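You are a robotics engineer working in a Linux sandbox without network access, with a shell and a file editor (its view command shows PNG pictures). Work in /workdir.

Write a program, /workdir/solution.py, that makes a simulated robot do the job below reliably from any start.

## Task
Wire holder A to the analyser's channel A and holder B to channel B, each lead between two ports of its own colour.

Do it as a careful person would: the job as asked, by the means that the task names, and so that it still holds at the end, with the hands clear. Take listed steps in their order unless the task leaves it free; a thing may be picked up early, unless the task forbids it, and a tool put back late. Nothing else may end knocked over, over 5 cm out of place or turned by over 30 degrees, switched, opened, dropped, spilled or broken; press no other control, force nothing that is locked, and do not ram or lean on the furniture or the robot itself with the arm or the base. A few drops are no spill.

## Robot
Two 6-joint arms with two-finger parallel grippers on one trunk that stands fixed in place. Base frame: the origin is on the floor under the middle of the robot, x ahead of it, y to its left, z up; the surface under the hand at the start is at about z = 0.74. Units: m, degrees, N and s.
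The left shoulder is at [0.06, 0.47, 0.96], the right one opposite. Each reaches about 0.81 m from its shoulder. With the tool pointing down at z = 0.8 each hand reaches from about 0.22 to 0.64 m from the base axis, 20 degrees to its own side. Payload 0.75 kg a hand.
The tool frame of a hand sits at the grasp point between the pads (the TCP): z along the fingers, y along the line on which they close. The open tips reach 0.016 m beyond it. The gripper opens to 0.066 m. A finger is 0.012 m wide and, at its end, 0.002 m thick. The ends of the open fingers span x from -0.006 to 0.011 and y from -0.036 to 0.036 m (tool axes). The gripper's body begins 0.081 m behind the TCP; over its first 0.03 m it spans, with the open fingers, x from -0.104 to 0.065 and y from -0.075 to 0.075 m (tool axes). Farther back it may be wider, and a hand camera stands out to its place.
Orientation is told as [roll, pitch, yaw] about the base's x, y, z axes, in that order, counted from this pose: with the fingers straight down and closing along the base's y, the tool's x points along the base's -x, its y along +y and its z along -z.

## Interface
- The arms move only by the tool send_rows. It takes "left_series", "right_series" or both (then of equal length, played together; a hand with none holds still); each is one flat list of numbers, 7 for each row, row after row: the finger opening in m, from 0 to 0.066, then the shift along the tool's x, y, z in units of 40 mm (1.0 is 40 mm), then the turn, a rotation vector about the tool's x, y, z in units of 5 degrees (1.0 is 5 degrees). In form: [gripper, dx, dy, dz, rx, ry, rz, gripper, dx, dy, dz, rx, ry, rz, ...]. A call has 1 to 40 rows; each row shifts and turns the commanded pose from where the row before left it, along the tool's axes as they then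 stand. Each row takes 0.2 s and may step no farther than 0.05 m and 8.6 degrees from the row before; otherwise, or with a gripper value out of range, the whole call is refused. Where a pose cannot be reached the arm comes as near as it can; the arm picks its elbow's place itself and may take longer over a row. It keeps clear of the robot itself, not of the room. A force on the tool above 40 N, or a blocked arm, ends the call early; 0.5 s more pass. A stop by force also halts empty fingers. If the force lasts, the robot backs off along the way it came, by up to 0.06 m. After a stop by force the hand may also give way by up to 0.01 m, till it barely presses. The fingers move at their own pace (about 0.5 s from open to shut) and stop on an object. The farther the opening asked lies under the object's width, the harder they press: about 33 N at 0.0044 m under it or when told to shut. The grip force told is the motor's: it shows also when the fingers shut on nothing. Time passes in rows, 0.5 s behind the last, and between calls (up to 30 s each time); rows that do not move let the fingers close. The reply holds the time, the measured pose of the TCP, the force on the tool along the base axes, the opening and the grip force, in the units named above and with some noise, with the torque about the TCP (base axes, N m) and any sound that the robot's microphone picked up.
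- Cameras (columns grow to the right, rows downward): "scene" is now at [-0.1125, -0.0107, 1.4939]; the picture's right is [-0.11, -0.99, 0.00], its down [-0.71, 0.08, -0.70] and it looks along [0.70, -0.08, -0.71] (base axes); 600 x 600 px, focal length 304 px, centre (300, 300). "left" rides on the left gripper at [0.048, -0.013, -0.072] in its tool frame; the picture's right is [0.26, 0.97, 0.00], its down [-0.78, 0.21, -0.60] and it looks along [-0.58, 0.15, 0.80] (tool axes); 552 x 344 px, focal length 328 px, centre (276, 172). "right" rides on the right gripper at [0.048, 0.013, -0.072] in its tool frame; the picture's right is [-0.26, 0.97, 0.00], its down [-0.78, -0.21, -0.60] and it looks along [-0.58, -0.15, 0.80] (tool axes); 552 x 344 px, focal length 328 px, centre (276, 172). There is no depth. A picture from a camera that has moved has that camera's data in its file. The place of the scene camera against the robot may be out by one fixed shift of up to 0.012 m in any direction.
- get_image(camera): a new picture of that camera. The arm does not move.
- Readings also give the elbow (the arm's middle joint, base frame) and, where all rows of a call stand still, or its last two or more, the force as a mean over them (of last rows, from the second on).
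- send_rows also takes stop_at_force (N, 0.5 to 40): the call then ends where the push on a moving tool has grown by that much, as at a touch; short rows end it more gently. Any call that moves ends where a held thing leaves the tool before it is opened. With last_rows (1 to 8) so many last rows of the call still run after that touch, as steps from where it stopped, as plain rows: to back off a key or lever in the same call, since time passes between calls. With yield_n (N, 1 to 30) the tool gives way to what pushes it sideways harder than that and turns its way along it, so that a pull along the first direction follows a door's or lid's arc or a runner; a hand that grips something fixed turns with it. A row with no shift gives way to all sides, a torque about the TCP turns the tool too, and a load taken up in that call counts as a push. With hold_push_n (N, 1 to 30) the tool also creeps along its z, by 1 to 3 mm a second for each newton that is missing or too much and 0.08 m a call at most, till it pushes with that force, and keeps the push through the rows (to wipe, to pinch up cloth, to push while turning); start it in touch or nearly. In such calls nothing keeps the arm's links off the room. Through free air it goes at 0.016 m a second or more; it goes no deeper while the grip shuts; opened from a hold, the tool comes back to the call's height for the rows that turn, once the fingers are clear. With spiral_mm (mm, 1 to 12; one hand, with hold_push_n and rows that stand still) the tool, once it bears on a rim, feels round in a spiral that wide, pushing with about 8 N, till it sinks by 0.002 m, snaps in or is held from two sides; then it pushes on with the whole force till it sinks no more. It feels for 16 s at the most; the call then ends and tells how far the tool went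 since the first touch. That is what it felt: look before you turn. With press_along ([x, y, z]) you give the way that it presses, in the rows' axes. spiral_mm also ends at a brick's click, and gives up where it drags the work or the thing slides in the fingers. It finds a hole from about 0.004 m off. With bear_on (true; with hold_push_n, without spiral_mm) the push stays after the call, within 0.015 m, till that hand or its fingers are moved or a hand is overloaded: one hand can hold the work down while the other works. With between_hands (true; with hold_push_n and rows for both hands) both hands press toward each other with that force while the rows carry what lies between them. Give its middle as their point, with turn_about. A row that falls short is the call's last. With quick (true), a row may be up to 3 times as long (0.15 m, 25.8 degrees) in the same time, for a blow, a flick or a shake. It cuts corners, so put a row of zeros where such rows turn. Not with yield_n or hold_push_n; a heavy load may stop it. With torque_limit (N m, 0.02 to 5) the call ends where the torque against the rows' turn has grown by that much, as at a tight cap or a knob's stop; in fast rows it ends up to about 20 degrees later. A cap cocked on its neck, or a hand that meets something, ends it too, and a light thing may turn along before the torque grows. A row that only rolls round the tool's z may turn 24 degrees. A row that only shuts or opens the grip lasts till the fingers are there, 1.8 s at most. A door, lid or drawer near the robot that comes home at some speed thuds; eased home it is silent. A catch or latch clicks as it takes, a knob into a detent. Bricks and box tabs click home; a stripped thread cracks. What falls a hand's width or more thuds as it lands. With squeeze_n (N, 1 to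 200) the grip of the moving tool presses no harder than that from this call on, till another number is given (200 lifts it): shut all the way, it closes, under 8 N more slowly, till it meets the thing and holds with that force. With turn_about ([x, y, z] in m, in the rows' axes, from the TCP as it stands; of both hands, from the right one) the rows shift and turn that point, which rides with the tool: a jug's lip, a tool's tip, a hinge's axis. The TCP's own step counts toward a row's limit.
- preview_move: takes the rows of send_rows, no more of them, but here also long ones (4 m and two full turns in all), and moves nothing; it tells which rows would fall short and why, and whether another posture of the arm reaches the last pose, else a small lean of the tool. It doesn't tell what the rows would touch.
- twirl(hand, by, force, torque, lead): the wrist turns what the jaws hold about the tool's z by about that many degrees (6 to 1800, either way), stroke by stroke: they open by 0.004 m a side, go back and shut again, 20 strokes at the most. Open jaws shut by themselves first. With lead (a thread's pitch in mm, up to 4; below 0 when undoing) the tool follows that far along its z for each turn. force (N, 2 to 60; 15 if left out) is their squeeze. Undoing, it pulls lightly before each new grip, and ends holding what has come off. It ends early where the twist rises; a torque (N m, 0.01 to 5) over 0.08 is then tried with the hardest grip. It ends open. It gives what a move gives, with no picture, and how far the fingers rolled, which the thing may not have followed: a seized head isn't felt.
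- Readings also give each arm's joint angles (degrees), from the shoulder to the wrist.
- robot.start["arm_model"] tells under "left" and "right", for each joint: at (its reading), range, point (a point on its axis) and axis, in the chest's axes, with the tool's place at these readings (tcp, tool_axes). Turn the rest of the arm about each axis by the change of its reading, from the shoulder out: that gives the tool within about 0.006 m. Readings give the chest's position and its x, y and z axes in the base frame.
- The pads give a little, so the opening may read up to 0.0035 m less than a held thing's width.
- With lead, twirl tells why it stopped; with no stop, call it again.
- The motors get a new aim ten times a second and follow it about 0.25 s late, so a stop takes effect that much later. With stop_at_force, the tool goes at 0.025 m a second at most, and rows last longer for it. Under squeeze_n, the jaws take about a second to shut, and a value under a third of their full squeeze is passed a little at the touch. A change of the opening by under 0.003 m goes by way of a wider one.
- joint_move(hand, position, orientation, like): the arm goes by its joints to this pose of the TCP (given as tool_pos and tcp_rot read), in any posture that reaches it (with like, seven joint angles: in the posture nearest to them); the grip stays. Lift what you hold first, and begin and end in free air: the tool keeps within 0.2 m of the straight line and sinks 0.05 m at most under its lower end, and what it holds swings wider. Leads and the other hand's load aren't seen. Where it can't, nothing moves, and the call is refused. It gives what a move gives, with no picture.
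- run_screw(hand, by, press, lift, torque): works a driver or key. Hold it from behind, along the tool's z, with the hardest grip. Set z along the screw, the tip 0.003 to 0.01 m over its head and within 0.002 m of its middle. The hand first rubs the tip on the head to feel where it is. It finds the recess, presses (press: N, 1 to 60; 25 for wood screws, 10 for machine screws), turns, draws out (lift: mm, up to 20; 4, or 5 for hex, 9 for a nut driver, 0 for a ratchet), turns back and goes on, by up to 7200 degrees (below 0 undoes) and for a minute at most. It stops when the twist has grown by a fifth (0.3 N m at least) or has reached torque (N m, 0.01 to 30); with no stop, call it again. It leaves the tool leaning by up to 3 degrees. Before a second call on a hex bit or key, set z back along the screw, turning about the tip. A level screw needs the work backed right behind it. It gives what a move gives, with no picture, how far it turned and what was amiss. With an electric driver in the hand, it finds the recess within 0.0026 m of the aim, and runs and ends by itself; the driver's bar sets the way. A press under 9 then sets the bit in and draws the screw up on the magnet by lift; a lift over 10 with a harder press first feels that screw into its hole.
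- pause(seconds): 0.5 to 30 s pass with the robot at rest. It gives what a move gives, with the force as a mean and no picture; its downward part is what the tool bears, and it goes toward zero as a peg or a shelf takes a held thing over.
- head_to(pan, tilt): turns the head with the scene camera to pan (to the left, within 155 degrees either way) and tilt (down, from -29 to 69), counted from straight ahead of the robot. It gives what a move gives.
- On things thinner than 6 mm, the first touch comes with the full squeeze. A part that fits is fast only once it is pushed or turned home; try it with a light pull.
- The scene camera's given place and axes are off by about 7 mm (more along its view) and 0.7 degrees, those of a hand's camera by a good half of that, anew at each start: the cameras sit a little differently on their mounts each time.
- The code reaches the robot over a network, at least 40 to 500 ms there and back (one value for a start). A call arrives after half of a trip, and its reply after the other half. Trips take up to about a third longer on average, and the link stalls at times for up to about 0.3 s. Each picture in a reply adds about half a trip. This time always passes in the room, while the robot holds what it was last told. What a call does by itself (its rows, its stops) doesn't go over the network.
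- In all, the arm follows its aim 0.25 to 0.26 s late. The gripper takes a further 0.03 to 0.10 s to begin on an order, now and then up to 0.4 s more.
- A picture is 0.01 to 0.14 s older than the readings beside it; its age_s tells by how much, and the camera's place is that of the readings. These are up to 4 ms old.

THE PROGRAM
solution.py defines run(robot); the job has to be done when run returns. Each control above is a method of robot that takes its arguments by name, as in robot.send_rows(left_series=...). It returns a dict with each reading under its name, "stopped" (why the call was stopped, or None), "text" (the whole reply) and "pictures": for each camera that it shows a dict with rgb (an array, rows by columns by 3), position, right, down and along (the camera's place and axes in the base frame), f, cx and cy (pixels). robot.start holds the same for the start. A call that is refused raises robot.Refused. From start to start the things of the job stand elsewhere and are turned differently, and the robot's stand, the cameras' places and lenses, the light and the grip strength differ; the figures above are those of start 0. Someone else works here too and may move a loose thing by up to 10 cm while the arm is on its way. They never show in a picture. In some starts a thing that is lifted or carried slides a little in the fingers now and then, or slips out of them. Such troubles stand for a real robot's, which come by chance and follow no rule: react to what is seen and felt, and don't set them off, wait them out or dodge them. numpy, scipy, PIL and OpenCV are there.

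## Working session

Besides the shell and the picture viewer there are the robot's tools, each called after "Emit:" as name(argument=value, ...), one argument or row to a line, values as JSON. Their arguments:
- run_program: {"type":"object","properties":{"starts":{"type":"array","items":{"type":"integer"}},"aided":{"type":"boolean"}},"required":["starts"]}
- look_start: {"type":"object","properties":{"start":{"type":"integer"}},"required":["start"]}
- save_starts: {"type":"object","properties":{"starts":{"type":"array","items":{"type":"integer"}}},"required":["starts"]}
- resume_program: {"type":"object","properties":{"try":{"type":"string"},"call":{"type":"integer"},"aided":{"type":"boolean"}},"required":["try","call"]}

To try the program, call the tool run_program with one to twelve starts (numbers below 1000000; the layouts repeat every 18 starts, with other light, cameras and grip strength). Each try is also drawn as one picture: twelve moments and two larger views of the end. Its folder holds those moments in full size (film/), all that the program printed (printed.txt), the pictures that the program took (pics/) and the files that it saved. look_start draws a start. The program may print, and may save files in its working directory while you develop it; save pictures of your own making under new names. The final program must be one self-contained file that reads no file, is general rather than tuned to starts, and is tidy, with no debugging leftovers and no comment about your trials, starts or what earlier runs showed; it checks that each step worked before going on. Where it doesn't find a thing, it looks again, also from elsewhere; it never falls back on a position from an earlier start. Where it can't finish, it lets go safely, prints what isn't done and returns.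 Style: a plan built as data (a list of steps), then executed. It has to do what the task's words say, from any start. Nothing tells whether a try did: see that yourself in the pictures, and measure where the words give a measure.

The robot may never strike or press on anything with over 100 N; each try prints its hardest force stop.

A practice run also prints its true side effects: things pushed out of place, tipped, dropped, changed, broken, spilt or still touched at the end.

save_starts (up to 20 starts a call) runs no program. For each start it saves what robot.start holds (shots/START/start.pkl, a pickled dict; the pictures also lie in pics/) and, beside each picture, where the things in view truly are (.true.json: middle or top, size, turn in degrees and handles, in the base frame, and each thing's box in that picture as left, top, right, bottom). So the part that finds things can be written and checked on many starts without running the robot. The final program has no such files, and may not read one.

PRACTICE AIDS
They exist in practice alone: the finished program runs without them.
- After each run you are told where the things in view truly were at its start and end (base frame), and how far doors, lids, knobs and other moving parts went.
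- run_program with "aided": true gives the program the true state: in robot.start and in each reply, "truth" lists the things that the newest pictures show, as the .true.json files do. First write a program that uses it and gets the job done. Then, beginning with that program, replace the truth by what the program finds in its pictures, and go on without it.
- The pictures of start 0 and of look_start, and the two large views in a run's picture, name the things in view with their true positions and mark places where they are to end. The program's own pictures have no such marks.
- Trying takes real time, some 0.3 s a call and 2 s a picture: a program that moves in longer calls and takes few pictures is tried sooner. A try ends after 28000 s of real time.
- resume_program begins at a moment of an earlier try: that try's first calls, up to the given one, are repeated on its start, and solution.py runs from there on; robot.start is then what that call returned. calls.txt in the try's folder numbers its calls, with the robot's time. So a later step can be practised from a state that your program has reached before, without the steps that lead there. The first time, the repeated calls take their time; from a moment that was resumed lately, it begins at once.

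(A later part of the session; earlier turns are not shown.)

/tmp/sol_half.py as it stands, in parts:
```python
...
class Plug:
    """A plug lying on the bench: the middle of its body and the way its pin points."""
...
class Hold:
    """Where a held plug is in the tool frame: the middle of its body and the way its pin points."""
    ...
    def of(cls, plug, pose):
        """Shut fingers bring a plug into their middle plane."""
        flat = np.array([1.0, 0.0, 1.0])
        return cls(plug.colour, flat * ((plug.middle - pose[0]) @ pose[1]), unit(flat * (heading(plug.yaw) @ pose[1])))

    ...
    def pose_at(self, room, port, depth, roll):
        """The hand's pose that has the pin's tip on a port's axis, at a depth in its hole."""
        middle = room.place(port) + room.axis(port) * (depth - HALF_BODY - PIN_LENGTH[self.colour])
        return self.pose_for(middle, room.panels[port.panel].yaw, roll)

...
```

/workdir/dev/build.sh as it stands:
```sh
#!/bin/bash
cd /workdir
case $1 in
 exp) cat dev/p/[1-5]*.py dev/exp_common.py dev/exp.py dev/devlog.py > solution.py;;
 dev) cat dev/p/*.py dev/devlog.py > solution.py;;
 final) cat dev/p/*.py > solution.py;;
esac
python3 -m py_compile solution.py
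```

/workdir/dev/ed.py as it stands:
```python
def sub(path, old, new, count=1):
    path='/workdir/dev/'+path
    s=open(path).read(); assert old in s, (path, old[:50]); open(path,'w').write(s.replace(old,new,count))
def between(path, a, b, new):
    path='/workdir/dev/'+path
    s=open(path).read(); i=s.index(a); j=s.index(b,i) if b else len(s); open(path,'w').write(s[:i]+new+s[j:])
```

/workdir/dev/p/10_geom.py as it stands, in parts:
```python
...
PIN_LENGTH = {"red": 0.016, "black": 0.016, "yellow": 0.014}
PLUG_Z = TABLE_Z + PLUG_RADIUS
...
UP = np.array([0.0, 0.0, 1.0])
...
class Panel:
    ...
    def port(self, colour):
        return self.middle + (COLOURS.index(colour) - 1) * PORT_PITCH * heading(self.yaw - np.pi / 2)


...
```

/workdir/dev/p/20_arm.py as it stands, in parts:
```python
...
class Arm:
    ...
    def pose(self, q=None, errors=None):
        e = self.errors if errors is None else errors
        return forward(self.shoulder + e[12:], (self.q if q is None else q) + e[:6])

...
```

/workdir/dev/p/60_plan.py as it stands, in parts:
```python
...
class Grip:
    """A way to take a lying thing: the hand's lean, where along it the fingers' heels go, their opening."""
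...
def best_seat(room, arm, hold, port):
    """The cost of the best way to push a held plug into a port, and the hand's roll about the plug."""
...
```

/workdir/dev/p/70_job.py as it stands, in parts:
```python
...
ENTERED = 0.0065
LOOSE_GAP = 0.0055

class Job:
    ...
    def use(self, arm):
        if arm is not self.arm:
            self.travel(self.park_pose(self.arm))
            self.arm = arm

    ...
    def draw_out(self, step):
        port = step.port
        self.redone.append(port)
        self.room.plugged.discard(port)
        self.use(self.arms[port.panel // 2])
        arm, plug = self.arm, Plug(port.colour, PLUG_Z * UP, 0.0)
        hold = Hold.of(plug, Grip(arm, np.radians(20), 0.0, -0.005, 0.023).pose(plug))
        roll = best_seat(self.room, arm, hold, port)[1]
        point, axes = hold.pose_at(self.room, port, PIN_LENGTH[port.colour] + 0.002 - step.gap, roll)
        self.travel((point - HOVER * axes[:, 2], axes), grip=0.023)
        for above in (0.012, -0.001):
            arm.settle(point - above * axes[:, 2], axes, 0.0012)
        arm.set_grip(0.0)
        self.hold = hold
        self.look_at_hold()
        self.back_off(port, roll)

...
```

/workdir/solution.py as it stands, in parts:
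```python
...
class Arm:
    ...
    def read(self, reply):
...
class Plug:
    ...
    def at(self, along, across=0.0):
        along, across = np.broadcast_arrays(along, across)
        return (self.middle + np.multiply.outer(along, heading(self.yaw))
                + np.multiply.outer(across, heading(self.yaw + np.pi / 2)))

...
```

```bash
cd /workdir/dev; python3 - <<'E'
from ed import *
sub('p/70_job.py','LOOSE_GAP = 0.0055','LOOSE_GAP = 0.004')
between('p/70_job.py','        self.use(self.arms[port.panel // 2])\n        arm, plug = self.arm, Plug','        point, axes = hold.pose_at(self.room, port, PIN_LENGTH[port.colour] + 0.002',
'''        plug = Plug(port.colour, PLUG_Z * UP, 0.0)
        grips = [Grip(arm, tilt, 0.0, -0.005, 0.023) for arm in self.arms for tilt in np.radians([20, 28])]
        arm, hold = min(((grip.arm, Hold.of(plug, grip.pose(plug))) for grip in grips),
                        key=lambda choice: best_seat(self.room, *choice, port))
        roll = best_seat(self.room, arm, hold, port)[1]
        self.use(arm)
''')
E
grep -n "def draw_out" -A22 p/70_job.py; cat p/30_ports.py
```

```text
292:    def draw_out(self, step):
293-        port = step.port
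294-        self.redone.append(port)
295-        self.room.plugged.discard(port)
296-        plug = Plug(port.colour, PLUG_Z * UP, 0.0)
297-        grips = [Grip(arm, tilt, 0.0, -0.005, 0.023) for arm in self.arms for tilt in np.radians([20, 28])]
298-        arm, hold = min(((grip.arm, Hold.of(plug, grip.pose(plug))) for grip in grips),
299-                        key=lambda choice: best_seat(self.room, *choice, port))
300-        roll = best_seat(self.room, arm, hold, port)[1]
301-        self.use(arm)
302-        point, axes = hold.pose_at(self.room, port, PIN_LENGTH[port.colour] + 0.002 - step.gap, roll)
303-        self.travel((point - HOVER * axes[:, 2], axes), grip=0.023)
304-        for above in (0.012, -0.001):
305-            arm.settle(point - above * axes[:, 2], axes, 0.0012)
306-        arm.set_grip(0.0)
307-        self.hold = hold
308-        self.look_at_hold()
309-        self.back_off(port, roll)
310-
311-    def lay_down(self, step):
312-        pose = self.hold.pose_for(step.place.middle, step.place.yaw)
313-        self.travel((pose[0] + HOVER * UP, pose[1]))
314-        self.put_down(pose)
# ---------------------------------------------------------------- seeing the ports

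def sample(image, pixels):
    """Bilinear samples of an image at an array of pixel positions."""
    pixels = np.asarray(pixels, np.float32)
    grid = pixels if pixels.ndim == 3 else pixels.reshape(1, -1, 2)
    values = cv2.remap(image, grid[..., 0], grid[..., 1], cv2.INTER_LINEAR, borderMode=cv2.BORDER_REPLICATE)
    return values.reshape(pixels.shape[:-1] + image.shape[2:])


def balanced(view):
    """The picture with its colour cast taken out, so that the bench is a middling grey."""
    image = view.rgb.astype(np.float32)
    pixels = image[::4, ::4].reshape(-1, 3)
    light = pixels.sum(axis=1)
    return image * (110 / np.maximum(np.median(pixels[light >= np.median(light)], axis=0), 10))


def bright_colour_masks(image, ratio=1.45):
    r, g, b = image.transpose(2, 0, 1)
    return {"red": (r > ratio * g) & (r > ratio * b) & (r > 30),
            "yellow": (g > ratio * b) & (r > ratio * b) & (r < 1.6 * g) & (r > 40)}


def port_rows(view, ratio):
    """The middles of all rows of a red, a black and a yellow spot that are spaced like ports."""
    image = balanced(view)
    grey = image.mean(axis=2)
    spots = {}
    for colour, mask in bright_colour_masks(image, ratio).items():
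        _, _, stats, middles = cv2.connectedComponentsWithStats(mask.astype(np.uint8))
        spots[colour] = [m for m, s in zip(middles[1:], stats[1:]) if 3 <= s[4] <= 100 and s[2] < 14]
    rows = []
    for red, yellow in itertools.product(spots["red"], spots["yellow"]):
        left, right = view.at_height([red, yellow], PORT_Z)
        span = right - left
        gap, black, other_gap = sample(grey, red + np.outer([0.25, 0.5, 0.75], yellow - red))
        if (abs(np.linalg.norm(span) - 2 * PORT_PITCH) < 0.01 and span[1] < -0.06 and left[0] < 0.75
                and black < 0.7 * min(gap, other_gap)):
            rows.append((left + right) / 2)
    return sorted(rows, key=lambda middle: -middle[1])


def find_panels(view):
    """The four panels, which stand in one line, in the scene picture; None if they do not all show."""
    for ratio in (1.6, 1.4, 1.9, 1.25):
        for rows in itertools.combinations(port_rows(view, ratio), len(PANELS)):
            span = rows[-1] - rows[0]
            yaw = np.arctan2(span[0], -span[1])
            if np.ptp(np.array(rows) @ heading(yaw)) < 0.02 and np.diff(rows, axis=0)[:, 1].max() < -0.1:
                return [Panel(name, middle, yaw) for name, middle in zip(PANELS, rows)]
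    return None


def refine_disc(image, contour):
    """The middle of a whole, dark-on-light elliptic disc to a fraction of a pixel, else None."""
    middle, size, angle = cv2.fitEllipse(contour)
    if min(size) < 6 or max(size) > 130 or abs(cv2.contourArea(contour) / (np.pi * np.prod(size) / 4) - 1) > 0.05:
        return None
    turn = rot_z(np.radians(angle))[:2, :2]
    round_it = np.linspace(0, 2 * np.pi, 32, endpoint=False)
    circle = np.stack([np.cos(round_it), np.sin(round_it)], axis=1)
    rim, outward = (circle * size / 2) @ turn.T + middle, unit((circle / size) @ turn.T)
    if rim.min() < 4 or np.any(rim.max(axis=0) > np.array(image.shape[1::-1]) - 5):
        return None
    across = np.linspace(-3, 3.5, 27)
    profiles = sample(image, rim[:, None] + outward[:, None] * across[:, None])
    inside, outside = np.median(profiles[:, 0], axis=0), np.median(profiles[:, -1], axis=0)
    if outside.mean() < 1.15 * inside.mean() or outside.min() < 0.65 * outside.max():
        return None
    share = (profiles - inside) @ (outside - inside) / np.sum((outside - inside) ** 2)
    clean = (np.abs(share[:, 0]) < 0.25) & (np.abs(share[:, -1] - 1) < 0.25)
    if clean.mean() < 0.85:
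        return None
    share = share[clean]
    share = (share - share[:, :1]) / (share[:, -1:] - share[:, :1])
    depth = across[-1] - (share[:, 1:] + share[:, :-1]).sum(axis=1) / 2 * (across[1] - across[0])
    edge = rim[clean] + outward[clean] * depth[:, None]
    middle, size, angle = cv2.fitEllipse(edge.astype(np.float32))
    radii = np.linalg.norm((edge - middle) @ rot_z(np.radians(angle))[:2, :2] / size, axis=1)
    return np.array(middle) if radii.std() * min(size) < 0.3 else None


def find_discs(view):
    """The colour and pixel of every port that a hand picture shows whole."""
    image = balanced(view)
    smooth = cv2.GaussianBlur(image, (0, 0), 0.7)
    grey = smooth.mean(axis=2)
    masks = bright_colour_masks(smooth)
    masks["black"] = ((grey < 0.5 * cv2.dilate(grey, np.ones((25, 25))))
                      & (smooth[..., :2].max(axis=2) < 1.4 * smooth[..., 2] + 6))
    discs = []
    for colour, mask in masks.items():
        for contour in cv2.findContours(mask.astype(np.uint8), cv2.RETR_EXTERNAL, cv2.CHAIN_APPROX_NONE)[0]:
            middle = refine_disc(image, contour) if 25 < len(contour) < 450 else None
            if middle is not None:
                discs.append((colour, middle))
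    return discs


def disc_pixel(place, axes, focal, centre, panel, colour):
    """Where the middle of a port's ellipse lies in a picture."""
    middle = (panel.port(colour) - place) @ axes
    side, up = heading(panel.yaw + np.pi / 2) @ axes, axes[2]
    pole = middle * middle[2] - DISC_RADIUS ** 2 * (side * side[2] + up * up[2])
    return pole[:2] / max(pole[2], 1e-6) * focal + centre


def match_discs(view, panels, slack=60):
    """Tell which port each disc is, allowing for one common shift of up to slack pixels."""
    discs = find_discs(view)
    expected = {c: np.array([disc_pixel(view.place, view.axes, view.focal, view.centre, p, c) for p in panels])
                for c in COLOURS}
    best, least = [], (0, 0.0)
    for colour, pixel in discs:
        for shift in pixel - expected[colour]:
            if np.linalg.norm(shift) > slack:
                continue
            gaps = [np.linalg.norm(expected[c] + shift - p, axis=1) for c, p in discs]
            pairs = [(int(g.argmin()), c, p) for g, (c, p) in zip(gaps, discs) if g.min() < 12]
            if (-len(pairs), np.linalg.norm(shift)) < least:
                best, least = pairs, (-len(pairs), np.linalg.norm(shift))
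    return best


class Calibration:
    """Fits both arms' joint and camera errors, and the panels' places, to all ports seen."""

    ARM_SPREAD = np.r_[np.radians([1, 0.4, 0.4, 3, 3, 3]), [0.005] * 3, np.radians([0.35] * 3), [0.005] * 3]

    def __init__(self, arms, panels):
        self.arms, self.panels = arms, panels
        self.rough = np.array([[*p.middle[:2], p.yaw] for p in panels])
        self.sightings = []

    def add(self, arm, view):
        pairs = match_discs(view, self.panels)
        if len(pairs) >= 2:
            self.sightings.append((arm, arm.q.copy(), view.focal, view.centre, pairs))

    def unpack(self, values):
        places = self.rough + values[30:].reshape(-1, 3)
        panels = [Panel(name, np.array([x, y, PORT_Z]), yaw) for name, (x, y, yaw) in zip(PANELS, places)]
        return {arm: values[15 * i:15 * i + 15] for i, arm in enumerate(self.arms)}, panels

    def residuals(self, values):
        errors, panels = self.unpack(values)
        parts = [errors[arm] / self.ARM_SPREAD for arm in self.arms]
        parts.append((values[30:].reshape(-1, 3) / [0.015, 0.015, 0.05]).ravel())
        analyser = heading(panels[1].yaw) @ (panels[2].middle - panels[1].middle)
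        parts.append([analyser / 0.0003, (panels[1].yaw - panels[2].yaw) / 0.001])
        for arm, q, focal, centre, pairs in self.sightings:
            place, axes = arm.camera(q, errors[arm])
            parts += [(disc_pixel(place, axes, focal, centre, panels[i], c) - p) / 0.3 for i, c, p in pairs]
        return np.concatenate(parts)

    def fit(self):
        """Correct the arms and the panels, if there are enough sightings and they agree; tell whether they do."""
        values = np.zeros(30 + self.rough.size)
        for scale in (30.0, 3.0):
            result = least_squares(self.residuals, values, loss="cauchy", f_scale=scale, x_scale=0.01,
                                   max_nfev=15, ftol=1e-4)
            values = result.x
        seen = {index for *_, pairs in self.sightings for index, _, _ in pairs}
        fewest = min(sum(sighting[0] is arm for sighting in self.sightings) for arm in self.arms)
        if len(seen) < len(PANELS) or fewest < 6 or np.median(np.abs(result.fun[len(values) + 2:])) > 1:
            return False
        errors, self.panels[:] = self.unpack(values)
        for arm in self.arms:
            arm.errors = errors[arm].copy()
        return True
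```

```bash
cd /workdir/dev; cat p/40_plugs.py; ls ../runs | tail -12; grep -h gaps ../runs/014*/out.txt ../runs/015*/out.txt | sed 's/.*gaps//' | tr -d ' ' | tr '\n' ' '
```

```text
# ---------------------------------------------------------------- seeing the plugs

def finger_outline(arm, side, opening):
    """Corners, in the tool frame, of a hull around one finger."""
    stations = [(0.016, -0.0022, 0.008, 0.002), (-0.02, -0.010, 0.0165, 0.02), (-0.055, -0.018, 0.0245, 0.04)]
    return np.array([[x, side * (opening / 2 + y), z] for z, back, front, thick in stations
                     for x in (back, front) for y in (0.0, thick * (x == back) + 0.75 * thick * (x == front))])


def finger_mask(arm, view, margin=4):
    mask = np.zeros(view.rgb.shape[:2], np.uint8)
    for side in (-1, 1):
        corners = hand_view(arm, view).pixel(finger_outline(arm, side, arm.width))
        cv2.fillConvexPoly(mask, cv2.convexHull(np.round(corners).astype(np.int32)), 1)
    return cv2.dilate(mask, np.ones((2 * margin + 1,) * 2)) > 0


def ramp(values, low, high):
    return np.clip((values - low) / (high - low), 0, 1)


def colour_scores(image, bench):
    """How much, from 0 to 1, each pixel looks like the three leads and like a pin."""
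    r, g, b = np.moveaxis((image + 4) / (bench + 4), -1, 0)
    redness, yellowness = (r - g) / (r + g), (g - b) / (g + b)
    red = ramp(redness - np.maximum(yellowness, 0), 0.18, 0.4)
    yellow = ramp(yellowness, 0.18, 0.4) * (redness > -0.05) * (redness < 0.3)
    warmth = (r - b) / (r + b)
    black = ramp(np.maximum(r, g), 0.72, 0.5) * ramp(warmth, 0.16, 0.06)
    metal = np.maximum(ramp(warmth, 0.04, 0.16), ramp(b, 1.08, 1.3)) * (1 - red)
    return np.stack([red, black, yellow, metal])


@dataclass(eq=False)
class Plug:
    """A plug lying on the bench: the middle of its body and the way its pin points."""
    colour: str
    middle: np.ndarray
    yaw: float
    score: float = 0.0

    def at(self, along, across=0.0):
        along, across = np.broadcast_arrays(along, across)
        return (self.middle + np.multiply.outer(along, heading(self.yaw))
                + np.multiply.outer(across, heading(self.yaw + np.pi / 2)))

    def overlaps(self, other):
        along = np.linspace(-HALF_BODY, HALF_BODY, 8)
        return np.linalg.norm(self.at(along)[:, None] - other.at(along), axis=-1).min() < 0.007


def patch(alongs, acrosses):
    """A grid of points beside a plug's axis, from millimetres."""
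    return np.array(list(itertools.product(alongs, acrosses))) / 1000


def bare_bench(image, known):
    """The bench's colour under each cell of a map, with leads and their shadows taken out."""
    colour = np.median(image[known], axis=0)
    light = np.where(known, (image / colour).min(axis=2), 1.0).astype(np.float32)
    coarse = np.clip(light[::3, ::3] * 128, 0, 255).astype(np.uint8)
    coarse = cv2.morphologyEx(cv2.medianBlur(coarse, 3), cv2.MORPH_CLOSE, np.ones((9, 9)))
    smooth = cv2.GaussianBlur(np.minimum(coarse / 128.0, 1.5), (0, 0), 1.5)
    return colour * cv2.resize(smooth, light.shape[::-1])[..., None]


class BenchMap:
    """Hand pictures redrawn as one map of the bench, with a score for each colour in every cell."""

    CELL = 0.001

    def __init__(self, low, high):
        self.low = np.array(low[:2], float)
        x, y = np.meshgrid(*(np.arange(a, b, self.CELL) for a, b in zip(low[:2], high[:2])), indexing="ij")
        self.points = np.stack([x, y, np.full_like(x, PLUG_Z)], axis=-1).astype(np.float32)
        self.steepness = np.zeros(x.shape, np.float32)
        self.scores = np.zeros((len(COLOURS) + 1,) + x.shape, np.float32)  # the last is for bare metal

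    def add(self, view, hidden):
        """Take from a picture the cells that it shows more steeply than the earlier ones did."""
        pixels = view.pixel(self.points)
        known = view.shows(self.points, 1) & (sample(hidden.astype(np.float32), pixels) < 0.1)
        if known.sum() < 500:
            return
        image = sample(view.rgb.astype(np.float32), pixels)
        steepness = known * unit(view.place - self.points)[..., 2]
        better = steepness > self.steepness
        self.steepness[better] = steepness[better]
        self.scores[:, better] = colour_scores(image[better], bare_bench(image, known)[better])

    def cell(self, points):
        return ((np.asarray(points)[..., :2] - self.low) / self.CELL)[..., ::-1]

    def score(self, colour, points):
        return sample(self.scores[(COLOURS + ("metal",)).index(colour)], self.cell(points))

    def seen(self, points):
        return sample(np.pad((self.steepness > 0).astype(np.float32), 1), self.cell(points) + 1) > 0.9

    def plugs(self, colour):
        """All likely plugs of a colour that lie in view, the clearest first."""
        core = cv2.getStructuringElement(cv2.MORPH_ELLIPSE, (11, 11)).astype(np.float32)
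        own, metal = self.solid(colour), self.scores[-1] * (1 - self.scores[COLOURS.index(colour)])
        fill = cv2.filter2D(own, -1, core / core.sum())
        fits = []
        while fill.max() > 0.55 and len(fits) < 30:
            row, column = np.unravel_index(fill.argmax(), fill.shape)
            cv2.circle(fill, (int(column), int(row)), 14, 0.0, -1)
            fits.append(self.match(colour, own, metal, self.points[row, column, :2]))
        found = []
        for plug in sorted(fits, key=lambda fit: -fit.score):
            if plug.score > 0.5 and not any(plug.overlaps(other) for other in found):
                found.append(plug)
        return found

    def solid(self, colour):
        """A colour's scores with the gleam along a black plug filled in."""
        scores = self.scores[COLOURS.index(colour)]
        if colour != "black":
            return scores
        filled = cv2.morphologyEx(scores, cv2.MORPH_CLOSE, cv2.getStructuringElement(cv2.MORPH_ELLIPSE, (9, 9)))
        return np.maximum(scores, filled * (1 - self.scores[[0, 2]].max(axis=0)))

    def match(self, colour, own, metal, spot):
        """The best fit of a plug's outline near a thick patch of its colour."""
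        parts = [(own, 0.25, patch(range(-12, 13, 3), (0,))),
                 (own, 0.55, patch(range(-12, 13, 3), (-4.5, 4.5))),
                 (own, -0.4, patch(range(-12, 13, 4), (-8.5, 8.5))),
                 (own, 0.15, patch((-17, -20, -23, -26), (0,))),
                 (own, -0.25, patch((16.5, 19), (-4.5, 4.5))),
                 (own, -0.15, patch((-17, -21), (-6.5, 6.5))),
                 (own, -0.25, patch((22, 26, 34, 38), (-1.5, 1.5))),
                 (metal, 0.25, patch((18, 21, 24, 27), (0,))),
                 (metal, -0.25, patch((20, 25), (-6, 6)))]
        middles, yaws = spot + patch(range(-12, 13, 3), range(-12, 13, 3)), np.radians(np.arange(0, 360, 12))
        for _ in range(2):
            turns = np.stack([rot_z(yaw)[:2, :2].T for yaw in yaws])
            fits = np.zeros((len(middles), len(yaws)))
            for layer, weight, shape in parts:
                cells = self.cell(middles[:, None, None] + shape @ turns).reshape(len(middles), -1, 2)
                fits += weight * sample(layer, cells).reshape(*fits.shape, -1).mean(axis=2)
            i, j = np.unravel_index(fits.argmax(), fits.shape)
            plug = Plug(colour, np.r_[middles[i], PLUG_Z], wrap(yaws[j]), fits[i, j])
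            middles = middles[i] + patch(range(-4, 5), range(-4, 5))
            yaws = yaws[j] + np.radians(np.arange(-12, 13, 2))
        return plug


# ---------------------------------------------------------------- following the cables

@dataclass(eq=False)
class Lead:
    """Two ends, each a loose Plug or the Port that it is in, and the cable from one to the other."""
    ends: tuple
    cable: np.ndarray
    score: float


class CableFinder:
    """Finds the cheapest ways over a map, where only a cable of one colour is cheap."""

    STRIDE = 2

    def __init__(self, bench, colour):
        thin = (slice(None, None, self.STRIDE),) * 2
        own = ramp(cv2.dilate(bench.solid(colour), np.ones((2, 2)))[thin], 0.1, 0.6)
        hidden = cv2.dilate(np.maximum(bench.scores[:3].max(axis=0), bench.steepness == 0), np.ones((3, 3)))[thin]
        cost = (1 + 2 * (1 - own) + 20 * (1 - np.maximum(own, ramp(hidden, 0.1, 0.6)))).ravel()
        self.points = bench.points[thin].reshape(-1, 3)
        index = np.arange(own.size).reshape(own.shape)
        pairs = [(index[1:], index[:-1]), (index[:, 1:], index[:, :-1]),
                 (index[1:, 1:], index[:-1, :-1]), (index[1:, :-1], index[:-1, 1:])]
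        a, b = (np.concatenate([pair[side].ravel() for pair in pairs]) for side in (0, 1))
        lengths = np.linalg.norm(self.points[a] - self.points[b], axis=1)
        self.graph = coo_matrix((lengths * (cost[a] + cost[b]) / 2, (a, b)), (own.size,) * 2).tocsr()

    def node(self, point):
        return int(np.argmin(np.sum((self.points[:, :2] - point[:2]) ** 2, axis=1)))

    def ways(self, start, goals):
        """For each goal, the way to it and how much more it costs than plain cable; None if too dear."""
        costs, before = dijkstra(self.graph, directed=False, indices=self.node(start), return_predecessors=True,
                                 limit=2.0)
        for goal in goals:
            nodes = [self.node(goal)]
            while before[nodes[-1]] >= 0:
                nodes.append(before[nodes[-1]])
            way = self.points[nodes[::-1]].astype(float)
            yield (way, costs[nodes[0]] - length(way)) if len(nodes) > 1 else None


def length(line):
    return np.linalg.norm(np.diff(line, axis=0), axis=1).sum()


def evenly(line, spacing):
    run = np.r_[0, np.cumsum(np.linalg.norm(np.diff(line, axis=0), axis=1))]
    stations = np.linspace(0, run[-1], int(run[-1] / spacing) + 2)
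    return np.stack([np.interp(stations, run, coordinate) for coordinate in line.T], axis=1)


def kinks(line):
    """By how many radians in all a line bends more sharply than a cable would."""
    steps = np.diff(evenly(line, 0.012), axis=0)
    return np.maximum(np.abs(wrap(np.diff(np.arctan2(steps[:, 1], steps[:, 0])))) - 0.8, 0).sum()


def find_leads(bench, room, colour):
    """The unfinished leads of a colour, and the clear plugs whose other end is not found."""
    waiting = [port for port in room.plugged if port.colour == colour and port.partner() not in room.plugged]
    unfinished = sum(not {Port(i, colour), Port(i + 1, colour)} <= room.plugged for i in (0, 2))
    loose = bench.plugs(colour)[:8] if unfinished else []
    ends = waiting + loose
    shapes = [room.plug_in(end) for end in waiting] + loose
    boots = [shape.at(-HALF_BODY - BOOT_LENGTH) for shape in shapes]
    finder, leads = CableFinder(bench, colour), []
    for i in range(len(ends) - 1):
        others = range(max(i + 1, len(waiting)), len(ends))
        for j, found in zip(others, finder.ways(boots[i], [boots[j] for j in others])):
            if found is None:
                continue
            cable, extra = evenly(found[0], 0.006), found[1]
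            spare = length(cable) - CABLE_LENGTH
            if i < len(waiting):
                doubt = 0.8 * extra + 8 * max(spare - 0.04, -spare - 0.12, 0)
                doubt += 0.3 * kinks(np.vstack([cable[min(8, len(cable) - 1):], shapes[j].middle]))
            else:
                doubt = 2 * extra + 8 * max(abs(spare) - 0.025, 0)
                doubt += 0.3 * kinks(np.vstack([shapes[i].middle, cable, shapes[j].middle]))
            leads.append(Lead((ends[i], ends[j]), cable, min(shapes[i].score, shapes[j].score) - doubt))
    choices = [choice for count in range(unfinished + 1) for choice in itertools.combinations(leads, count)
               if len({id(end) for lead in choice for end in lead.ends}) == 2 * count
               and sum(isinstance(lead.ends[0], Plug) for lead in choice) <= unfinished - len(waiting)]
    best = max(choices, key=lambda choice: sum(lead.score - 0.2 for lead in choice))
    taken = {id(end) for lead in best for end in lead.ends}
    return list(best), [plug for plug in loose if id(plug) not in taken and plug.score > 0.85]


013_start5
013_start9
014_start10
014_start11
014_start12
014_start13
014_start5
014_start8
015_start14
015_start15
015_start16
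015_start17
2[None,None,None] 3[0,0,0] 2[1,0,0] 1[0,0,0] 0[1,1,1] 0[0,1,0] 1[1,0,0] 2[1,1,0] 3[1,2,1] 3[1,1,2] 2[0,1,0] 1[1,1,1] 0[1,1,1] 3[1,1,0] 2[1,0,0] 1[0,0,0] 0[1,0,1] 3[1,2,1] 2[2,1,1] 1[1,0,0] 0[1,1,0] 3[None,None,1] 0[2,1,None] 0[2,2,0] 1[1,1,0] 2[1,1,0] 3[0,1,2] 3[8,1,0] 3[1,1,0] 2[0,0,5] 1[0,10,0] 0[2,1,1] 1[1,1,0] 2[0,0,5] 3[0,1,0] 3[8,1,0] 3[1,1,1] 2[0,0,6] 3[1,1,1] 2[0,0,0] 1[1,8,1] 0[0,0,-1] 1[0,0,0] 2[0,0,0] 3[0,1,1] 3[8,1,0] 3[0,1,0] 2[-1,1,7] 3[0,1,0] 2[-1,1,-1] 1[2,7,1] 0[0,1,1] 1[2,None,2] 1[2,None,1] 1[2,None,1] 3[0,1,0] 2[-1,0,-1] 1[2,1,2] 0[0,1,1] 0[1,1,1] 1[0,8,0] 0[1,1,1] 1[0,0,0] 2[-1,0,7] 3[7,0,0] 3[1,0,1] 2[0,0,1] 1[0,0,0] 0[1,1,1] 
```

```bash
cd /workdir/dev; python3 - <<'E'
from ed import *
sub('p/70_job.py','LOOSE_GAP = 0.004','LOOSE_GAP = 0.0035')
s=open('p/10_geom.py').read()
doc='''"""Wires holder A to channel A and holder B to channel B, each with a red, a black and a yellow lead.

The scene camera finds the four rows of ports, and the hand cameras calibrate both arms on them. Then, lead by lead,
the bench is mapped and a plan is made as a list of steps (Take, Seat, LayDown, Drag, DrawOut), which is carried out.
A step that fails its check raises a Setback, and the plan is made anew. At the end every port is looked at.
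"""
'''
open('p/10_geom.py','w').write(doc+s)
E
./build.sh dev; awk 'length>120' p/*.py | wc -l; python3 -m pyflakes ../solution.py 2>&1 | head
```

```text
1
python3.13: No module named pyflakes
```

Emit:
run_program(
  starts=[108,109,110,111,112,114,115,117],
)

```text
start 108: the program ran to its end; ended at 1179 s after 871 calls; force stops 0; side effects: none; picture: runs/016_start108/film.png
truly, at the start (base frame, m): red lead middle [0.338, 0.228, 0.743]; red plug middle [0.364, 0.393, 0.746], turned 29.0 degrees; red plug middle [0.323, 0.061, 0.746], turned 166.0 degrees; black lead middle [0.331, 0.06, 0.743]; black plug middle [0.354, 0.226, 0.746], turned 154.0 degrees; black plug middle [0.297, -0.103, 0.746], turned 166.0 degrees; yellow lead middle [0.416, 0.162, 0.743]; yellow plug middle [0.403, 0.328, 0.746], turned 169.0 degrees; yellow plug middle [0.43, -0.003, 0.746], turned 146.0 degrees; red lead middle [0.44, -0.247, 0.743]; red plug middle [0.414, -0.082, 0.746], turned 131.0 degrees; red plug middle [0.467, -0.412, 0.746], turned 32.0 degrees; black lead middle [0.468, -0.38, 0.743]; black plug middle [0.437, -0.213, 0.746], turned 21.0 degrees; black plug middle [0.536, -0.532, 0.746], turned -166.0 degrees; yellow lead middle [0.328, -0.339, 0.743]
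truly, at the end (base frame, m): red lead middle [0.424, 0.131, 0.771]; red plug middle [0.499, 0.23, 0.785], turned -89.0 degrees; black lead middle [0.429, 0.088, 0.779]; black plug middle [0.498, 0.19, 0.785], turned 90.0 degrees; black plug middle [0.499, -0.015, 0.785], turned 93.0 degrees; yellow lead middle [0.429, 0.054, 0.766]; yellow plug middle [0.498, 0.15, 0.785], turned -87.0 degrees; yellow plug middle [0.497, -0.055, 0.785], turned -90.0 degrees; red lead middle [0.424, -0.245, 0.77]; red plug middle [0.499, -0.145, 0.785], turned 85.0 degrees; red plug middle [0.498, -0.35, 0.785], turned 85.0 degrees; black lead middle [0.422, -0.291, 0.772]; black plug middle [0.499, -0.185, 0.785], turned -90.0 degrees; black plug middle [0.499, -0.39, 0.785], turned 89.0 degrees; yellow lead middle [0.422, -0.325, 0.775]; yellow plug middle [0.498, -0.225, 0.785], turned -90.0 degrees
[871 1179s] Both holders are wired.

start 109: the program ran to its end; ended at 903 s after 680 calls; force stops 0; side effects: none; picture: runs/016_start109/film.png
truly, at the start (base frame, m): red lead middle [0.278, 0.086, 0.743]; red plug middle [0.288, 0.252, 0.746], turned 112.0 degrees; red plug middle [0.267, -0.081, 0.746], turned 156.0 degrees; black lead middle [0.414, 0.073, 0.743]; black plug middle [0.398, 0.239, 0.746], turned 82.0 degrees; black plug middle [0.436, -0.093, 0.746], turned -178.0 degrees; yellow lead middle [0.48, 0.208, 0.743]; yellow plug middle [0.521, 0.368, 0.746], turned 150.0 degrees; yellow plug middle [0.439, 0.047, 0.746], turned 82.0 degrees; red lead middle [0.468, -0.233, 0.743]; red plug middle [0.479, -0.066, 0.746], turned 112.0 degrees; red plug middle [0.457, -0.4, 0.746], turned 156.0 degrees; black lead middle [0.394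, -0.275, 0.743]; black plug middle [0.376, -0.109, 0.746], turned 135.0 degrees; black plug middle [0.412, -0.441, 0.746], turned -176.0 degrees; yellow lead middle [0.333, -0.331, 0.743]
truly, at the end (base frame, m): red lead middle [0.423, 0.13, 0.773]; red plug middle [0.498, 0.23, 0.785], turned 93.0 degrees; red plug middle [0.499, 0.025, 0.785], turned 92.0 degrees; black lead middle [0.423, 0.089, 0.775]; black plug middle [0.499, 0.19, 0.785], turned -95.0 degrees; black plug middle [0.498, -0.015, 0.785], turned 90.0 degrees; yellow lead middle [0.428, 0.055, 0.77]; yellow plug middle [0.498, 0.15, 0.785], turned -90.0 degrees; yellow plug middle [0.498, -0.054, 0.785], turned -92.0 degrees; red lead middle [0.426, -0.244, 0.768]; red plug middle [0.499, -0.35, 0.785], turned 90.0 degrees; black lead middle [0.424, -0.284, 0.773]; black plug middle [0.499, -0.185, 0.785], turned -90.0 degrees; black plug middle [0.499, -0.39, 0.785], turned -90.0 degrees; yellow lead middle [0.424, -0.325, 0.773]; yellow plug middle [0.498, -0.225, 0.785], turned -88.0 degrees
[680 903s] Both holders are wired.

start 110: the program ran to its end; ended at 1295 s after 894 calls; force stops 1, the hardest at 40 N; side effects: none; picture: runs/016_start110/film.png
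truly, at the start (base frame, m): red lead middle [0.331, 0.062, 0.743]; red plug middle [0.316, 0.228, 0.746], turned 121.0 degrees; red plug middle [0.347, -0.104, 0.746], turned 165.0 degrees; black lead middle [0.42, 0.085, 0.743]; black plug middle [0.437, 0.251, 0.746], turned 123.0 degrees; black plug middle [0.403, -0.081, 0.746], turned 172.0 degrees; yellow lead middle [0.497, 0.014, 0.743]; yellow plug middle [0.517, 0.179, 0.746], turned 158.0 degrees; yellow plug middle [0.478, -0.151, 0.746], turned 135.0 degrees; red lead middle [0.381, -0.373, 0.743]; red plug middle [0.334, -0.213, 0.746], turned 134.0 degrees; red plug middle [0.428, -0.534, 0.746], turned 175.0 degrees; black lead middle [0.475, -0.406, 0.743]; black plug middle [0.484, -0.239, 0.746], turned 128.0 degrees; black plug middle [0.466, -0.572, 0.746], turned 165.0 degrees; yellow lead middle [0.435, -0.502, 0.743]
truly, at the end (base frame, m): red lead middle [0.473, 0.031, 0.775]; red plug middle [0.549, 0.13, 0.785], turned -91.0 degrees; red plug middle [0.549, -0.075, 0.785], turned -89.0 degrees; black lead middle [0.473, -0.009, 0.775]; black plug middle [0.548, 0.09, 0.785], turned -91.0 degrees; black plug middle [0.549, -0.115, 0.785], turned -89.0 degrees; yellow lead middle [0.474, -0.048, 0.773]; yellow plug middle [0.548, 0.05, 0.785], turned -92.0 degrees; yellow plug middle [0.548, -0.155, 0.785], turned -89.0 degrees; red lead middle [0.474, -0.345, 0.771]; red plug middle [0.549, -0.245, 0.785], turned -89.0 degrees; red plug middle [0.549, -0.45, 0.785], turned -93.0 degrees; black lead middle [0.479, -0.398, 0.775]; black plug middle [0.549, -0.285, 0.785], turned 89.0 degrees; black plug middle [0.548, -0.49, 0.785], turned -90.0 degrees; yellow lead middle [0.495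, -0.421, 0.781]
[894 1295s] Both holders are wired.

start 111: the program ran to its end; ended at 951 s after 707 calls; force stops 0; side effects: none; picture: runs/016_start111/film.png
truly, at the start (base frame, m): red lead middle [0.359, 0.215, 0.743]; red plug middle [0.302, 0.371, 0.746], turned 105.0 degrees; red plug middle [0.416, 0.057, 0.746], turned -164.0 degrees; black lead middle [0.287, 0.021, 0.743]; black plug middle [0.297, 0.188, 0.746], turned 126.0 degrees; black plug middle [0.277, -0.146, 0.746], turned 175.0 degrees; yellow lead middle [0.399, 0.099, 0.744]; yellow plug middle [0.433, 0.26, 0.746], turned 165.0 degrees; yellow plug middle [0.377, -0.067, 0.746], turned 85.0 degrees; red lead middle [0.413, -0.443, 0.743]; red plug middle [0.408, -0.277, 0.746], turned 117.0 degrees; red plug middle [0.418, -0.611, 0.746], turned 161.0 degrees; black lead middle [0.366, -0.418, 0.743]; black plug middle [0.345, -0.252, 0.746], turned 136.0 degrees; black plug middle [0.386, -0.584, 0.746], turned -175.0 degrees; yellow lead middle [0.231, -0.346, 0.743]
truly, at the end (base frame, m): red lead middle [0.374, 0.075, 0.772]; red plug middle [0.449, 0.18, 0.785], turned 86.0 degrees; red plug middle [0.448, -0.025, 0.785], turned -90.0 degrees; black lead middle [0.377, 0.041, 0.772]; black plug middle [0.449, 0.14, 0.785], turned -90.0 degrees; yellow lead middle [0.377, 0.008, 0.775]; yellow plug middle [0.448, 0.1, 0.785], turned 92.0 degrees; red lead middle [0.399, -0.303, 0.766]; black lead middle [0.385, -0.339, 0.77]; black plug middle [0.448, -0.235, 0.785], turned 91.0 degrees; black plug middle [0.449, -0.44, 0.785], turned 88.0 degrees; yellow lead middle [0.373, -0.375, 0.775]; yellow plug middle [0.447, -0.275, 0.785],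 turned -90.0 degrees; yellow plug middle [0.448, -0.48, 0.785], turned -89.0 degrees; sealed battery carton middle [0.39, 0.532, 0.8], turned 0.0 degrees; sealed battery carton middle [0.39, 0.588, 0.8], turned 0.0 degrees
[707 951s] Both holders are wired.

start 112: the program ran to its end; ended at 763 s after 632 calls; force stops 0; side effects: none; picture: runs/016_start112/film.png
truly, at the start (base frame, m): red lead middle [0.363, 0.139, 0.743]; red plug middle [0.401, 0.302, 0.746], turned 102.0 degrees; red plug middle [0.325, -0.023, 0.746], turned 146.0 degrees; black lead middle [0.464, 0.221, 0.743]; black plug middle [0.432, 0.384, 0.746], turned 177.0 degrees; black plug middle [0.499, 0.058, 0.746], turned 153.0 degrees; yellow lead middle [0.464, 0.175, 0.744]; yellow plug middle [0.482, 0.34, 0.746], turned 177.0 degrees; yellow plug middle [0.44, 0.011, 0.746], turned -7.0 degrees; red lead middle [0.356, -0.239, 0.743]; red plug middle [0.366, -0.072, 0.746], turned 112.0 degrees; red plug middle [0.346, -0.406, 0.746], turned 155.0 degrees; black lead middle [0.455, -0.305, 0.743]; black plug middle [0.427, -0.14, 0.746], turned 139.0 degrees; black plug middle [0.482, -0.47, 0.746], turned -173.0 degrees; yellow lead middle [0.326, -0.408, 0.743]
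truly, at the end (base frame, m): red lead middle [0.426, 0.124, 0.766]; red plug middle [0.498, 0.23, 0.785], turned -62.0 degrees; red plug middle [0.498, 0.025, 0.785], turned 93.0 degrees; black lead middle [0.428, 0.091, 0.765]; black plug middle [0.499, 0.19, 0.785], turned -88.0 degrees; black plug middle [0.499, -0.015, 0.785], turned -91.0 degrees; yellow lead middle [0.433, 0.058, 0.775]; yellow plug middle [0.498, 0.15, 0.785], turned -88.0 degrees; yellow plug middle [0.497, -0.055, 0.785], turned -91.0 degrees; red lead middle [0.423, -0.245, 0.773]; red plug middle [0.499, -0.145, 0.785], turned -85.0 degrees; red plug middle [0.499, -0.35, 0.785], turned 92.0 degrees; black lead middle [0.426, -0.286, 0.768]; black plug middle [0.499, -0.185, 0.785], turned 88.0 degrees; black plug middle [0.498, -0.39, 0.785], turned -88.0 degrees; yellow lead middle [0.424, -0.325, 0.771]
[632 763s] Both holders are wired.

start 114: the program ran to its end; ended at 1065 s after 740 calls; force stops 0; side effects: none; picture: runs/016_start114/film.png
truly, at the start (base frame, m): red lead middle [0.303, 0.102, 0.743]; red plug middle [0.321, 0.268, 0.746], turned 109.0 degrees; red plug middle [0.284, -0.064, 0.746], turned 153.0 degrees; black lead middle [0.375, 0.173, 0.743]; black plug middle [0.354, 0.339, 0.746], turned 136.0 degrees; black plug middle [0.395, 0.008, 0.746], turned -175.0 degrees; yellow lead middle [0.457, 0.102, 0.743]; yellow plug middle [0.486, 0.265, 0.746], turned 155.0 degrees; yellow plug middle [0.428, -0.062, 0.746], turned 131.0 degrees; red lead middle [0.468, -0.367, 0.746]; red plug middle [0.456, -0.2, 0.746], turned -176.0 degrees; red plug middle [0.481, -0.533, 0.746], turned 5.0 degrees; black lead middle [0.44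, -0.297, 0.743]; black plug middle [0.412, -0.133, 0.746], turned 173.0 degrees; black plug middle [0.468, -0.462, 0.746], turned 18.0 degrees; yellow lead middle [0.331, -0.292, 0.743]
truly, at the end (base frame, m): red lead middle [0.423, 0.13, 0.776]; red plug middle [0.499, 0.23, 0.785], turned -111.0 degrees; black lead middle [0.426, 0.094, 0.774]; black plug middle [0.499, 0.19, 0.785], turned 88.0 degrees; yellow lead middle [0.426, 0.051, 0.769]; yellow plug middle [0.498, 0.15, 0.785], turned 93.0 degrees; yellow plug middle [0.498, -0.055, 0.785], turned 89.0 degrees; red lead middle [0.423, -0.244, 0.775]; black lead middle [0.425, -0.283, 0.772]; black plug middle [0.498, -0.39, 0.785], turned -88.0 degrees; yellow lead middle [0.423, -0.324, 0.775]; yellow plug middle [0.498, -0.225, 0.785], turned 43.0 degrees; yellow plug middle [0.497, -0.43, 0.785], turned -84.0 degrees; sealed battery carton middle [0.44, 0.582, 0.8], turned 0.0 degrees; sealed battery carton middle [0.44, 0.638, 0.8], turned 0.0 degrees; carton comb middle [0.44, 0.61, 0.755], turned -90.0 degrees
[740 1065s] Both holders are wired.

start 115: the program ran to its end; ended at 859 s after 647 calls; force stops 0; side effects: none; picture: runs/016_start115/film.png
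truly, at the start (base frame, m): red lead middle [0.292, 0.015, 0.745]; red plug middle [0.306, 0.181, 0.746], turned 174.0 degrees; red plug middle [0.288, -0.152, 0.746], turned -1.0 degrees; black lead middle [0.342, 0.086, 0.743]; black plug middle [0.39, 0.245, 0.746], turned 141.0 degrees; black plug middle [0.293, -0.074, 0.746], turned -7.0 degrees; yellow lead middle [0.449, 0.119, 0.743]; yellow plug middle [0.479, 0.282, 0.746], turned 154.0 degrees; yellow plug middle [0.419, -0.045, 0.746], turned 131.0 degrees; red lead middle [0.422, -0.21, 0.744]; red plug middle [0.458, -0.046, 0.746], turned 167.0 degrees; red plug middle [0.388, -0.373, 0.746], turned -4.0 degrees; black lead middle [0.419, -0.332, 0.743]; black plug middle [0.436, -0.166, 0.746], turned -12.0 degrees; black plug middle [0.404, -0.498, 0.746], turned 174.0 degrees; yellow lead middle [0.313, -0.355, 0.743]
truly, at the end (base frame, m): red lead middle [0.424, 0.127, 0.778]; red plug middle [0.499, 0.23, 0.785], turned -90.0 degrees; red plug middle [0.498, 0.025, 0.785], turned 93.0 degrees; black lead middle [0.423, 0.089, 0.779]; black plug middle [0.499, 0.19, 0.785], turned -90.0 degrees; black plug middle [0.499, -0.015, 0.785], turned -90.0 degrees; yellow lead middle [0.425, 0.053, 0.772]; yellow plug middle [0.498, 0.15, 0.785], turned 89.0 degrees; yellow plug middle [0.497, -0.055, 0.785], turned 89.0 degrees; red lead middle [0.426, -0.24, 0.77]; red plug middle [0.499, -0.145, 0.785], turned -87.0 degrees; red plug middle [0.499, -0.35, 0.785], turned -88.0 degrees; black lead middle [0.433, -0.293, 0.771]; black plug middle [0.498, -0.185, 0.785], turned 91.0 degrees; black plug middle [0.499, -0.39, 0.785], turned 91.0 degrees; yellow lead middle [0.423, -0.329,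 0.772]
[647 859s] Both holders are wired.

start 117: the program ran to its end; ended at 1143 s after 812 calls; force stops 0; side effects: none; picture: runs/016_start117/film.png
truly, at the start (base frame, m): red lead middle [0.28, 0.122, 0.743]; red plug middle [0.272, 0.289, 0.746], turned 118.0 degrees; red plug middle [0.288, -0.045, 0.746], turned 162.0 degrees; black lead middle [0.419, 0.206, 0.743]; black plug middle [0.468, 0.366, 0.746], turned 112.0 degrees; black plug middle [0.37, 0.047, 0.746], turned 161.0 degrees; yellow lead middle [0.493, 0.175, 0.743]; yellow plug middle [0.519, 0.339, 0.746], turned 155.0 degrees; yellow plug middle [0.467, 0.011, 0.746], turned 132.0 degrees; red lead middle [0.399, -0.223, 0.743]; red plug middle [0.419, -0.057, 0.746], turned 109.0 degrees; red plug middle [0.38, -0.389, 0.746], turned 153.0 degrees; black lead middle [0.467, -0.3, 0.743]; black plug middle [0.484, -0.134, 0.746], turned 124.0 degrees; black plug middle [0.45, -0.466, 0.746], turned 172.0 degrees; yellow lead middle [0.292, -0.31, 0.743]
truly, at the end (base frame, m): red lead middle [0.423, 0.131, 0.772]; red plug middle [0.499, 0.025, 0.785], turned -89.0 degrees; black lead middle [0.428, 0.095, 0.773]; black plug middle [0.498, -0.015, 0.785], turned 93.0 degrees; yellow lead middle [0.428, 0.057, 0.77]; yellow plug middle [0.497, -0.055, 0.785], turned -92.0 degrees; red lead middle [0.424, -0.244, 0.776]; red plug middle [0.499, -0.145, 0.785], turned -74.0 degrees; red plug middle [0.499, -0.35, 0.785], turned 92.0 degrees; black lead middle [0.424, -0.287, 0.771]; black plug middle [0.498, -0.185, 0.785], turned -87.0 degrees; black plug middle [0.498, -0.39, 0.785], turned -129.0 degrees; yellow lead middle [0.423, -0.325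, 0.773]; yellow plug middle [0.498, -0.225, 0.785], turned -89.0 degrees; yellow plug middle [0.498, -0.43, 0.785], turned -86.0 degrees; sealed battery carton middle [0.44, 0.582, 0.8], turned 0.0 degrees
[812 1143s] Both holders are wired.
```

```bash
cd /workdir/dev; python3 summ.py 016_start108 016_start109 016_start110 016_start111 016_start112 016_start114 016_start115 016_start117 2>&1 | cut -c1-200; awk 'length>120 {print FILENAME": "FNR}' p/*.py
```

```text
== 016_start108 [871 1179s] Both holders are wired. | share min 0.38 max along 6.5 across 7.7 pitch 1.9 | pinch err [2.3 1.1 1.4]
    1 [None,None,0]  1 [0,None,0]  3 [2,0,1]  2 [0,0,0]  1 [0,-1,0]  0 [0,1,0]
   [181 250s] Planning anew: the black port of channel A cannot be reached with this grip.
   [352 474s]   Drag(black [ 0.419 -0.039] -> [0.354 0.011] l)
   [363 494s] Planning anew: the fingers did not get hold of the black lead.
   [391 533s] Planning anew: the black plug is not free to be gripped.
   [416 569s] Planning anew: the black plug is not free to be gripped.
   [436 596s]   Drag(black [ 0.415 -0.027] -> [0.354 0.029] l)
   [446 616s] Planning anew: the fingers did not get hold of the black lead.
   [487 681s] Planning anew: the black plug is not seen to sit in the fingers.
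== 016_start109 [680 903s] Both holders are wired. | share min 0.81 max along 3.0 across 2.0 pitch 3.2 | pinch err [2.5 2.  2.1]
    3 [0,0,-1]  2 [-1,-1,-2]  1 [0,1,1]  0 [1,1,0]
== 016_start110 [894 1295s] Both holders are wired. | share min 0.40 max along 11.9 across 11.8 pitch 9.9 | pinch err [1.9 3.  1.2]
    3 [None,None,None]  3 [None,1,None]  3 [1,1,0]  2 [0,1,0]  1 [1,-1,0]  0 [0,-1,-1]
   [467 682s]    pushed False snap depth 12.5 [-0.4 -0.7] roll 0 F [-35.  -1.   4.]
   [496 714s]    pushed False snap depth 12.5 [-0.5 -0.9] roll 0 F [-27.   2.   7.]
   [498 717s] Planning anew: the plug does not go into the black port of holder B.
   [615 896s]    pushed False enter depth 1.2 [-0.6 -2.6] roll 10 F [-19.   0.   3.]
   [645 930s]    pushed False snap depth 18.2 [ 3.7 -3. ] roll 0 F [-28.   3.  10.]
   [661 952s]    pushed False snap depth 22.1 [-0.   1.5] roll 20 F [-14.   2.   4.]
   [663 956s] Planning anew: the plug does not go into the yellow port of holder B.
   [667 965s] Letting go: the right arm was stopped on its way: stopped in row 4 (right hand): the force on the tool passed its limit
   [822 1188s] Planning anew: the yellow plug is not where it was.
   call 667 stopped in row 4 (right hand): the force on the tool passed its limit at 40 N (the reading 
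== 016_start111 [707 951s] Both holders are wired. | share min 0.64 max along 2.2 across 3.8 pitch 13.4 | pinch err [2.1 2.8 1.9]
    1 [1,0,None]  3 [2,1,1]  2 [1,2,1]  1 [1,0,-1]  0 [0,0,0]
   [630 844s] Planning anew: the yellow port of channel A cannot be reached with this grip.
== 016_start112 [632 763s] Both holders are wired. | share min 0.62 max along 3.6 across 3.1 pitch 1.5 | pinch err [2.5 1.6 2.5]
    0 [1,1,0]  1 [1,-1,0]  2 [1,0,0]  3 [0,1,1]
== 016_start114 [740 1065s] Both holders are wired. | share min 0.69 max along 3.3 across 2.8 pitch 3.8 | pinch err [2.  2.5 2.3]
    3 [0,1,0]  2 [0,-1,-1]  1 [0,-1,0]  0 [0,0,0]
== 016_start115 [647 859s] Both holders are wired. | share min 0.71 max along 2.6 across 5.1 pitch 1.1 | pinch err [2.  4.1 5.6]
    0 [0,0,0]  1 [1,0,1]  2 [0,1,0]  3 [0,0,0]
== 016_start117 [812 1143s] Both holders are wired. | share min 0.64 max along 4.1 across 5.4 pitch 7.0 | pinch err [3.7 2.9 3.2]
    0 [0,0,0]  1 [1,1,1]  2 [0,2,0]  3 [1,2,1]
   [555 794s]    pushed False enter depth -2.2 [ 2.3 -4.2] roll -20 F [-15.  -1.   0.]
   [574 815s]    pushed False enter depth 2.4 [-3.5  0.8] roll -20 F [-14.  -4.   4.]
p/70_job.py: 49
```

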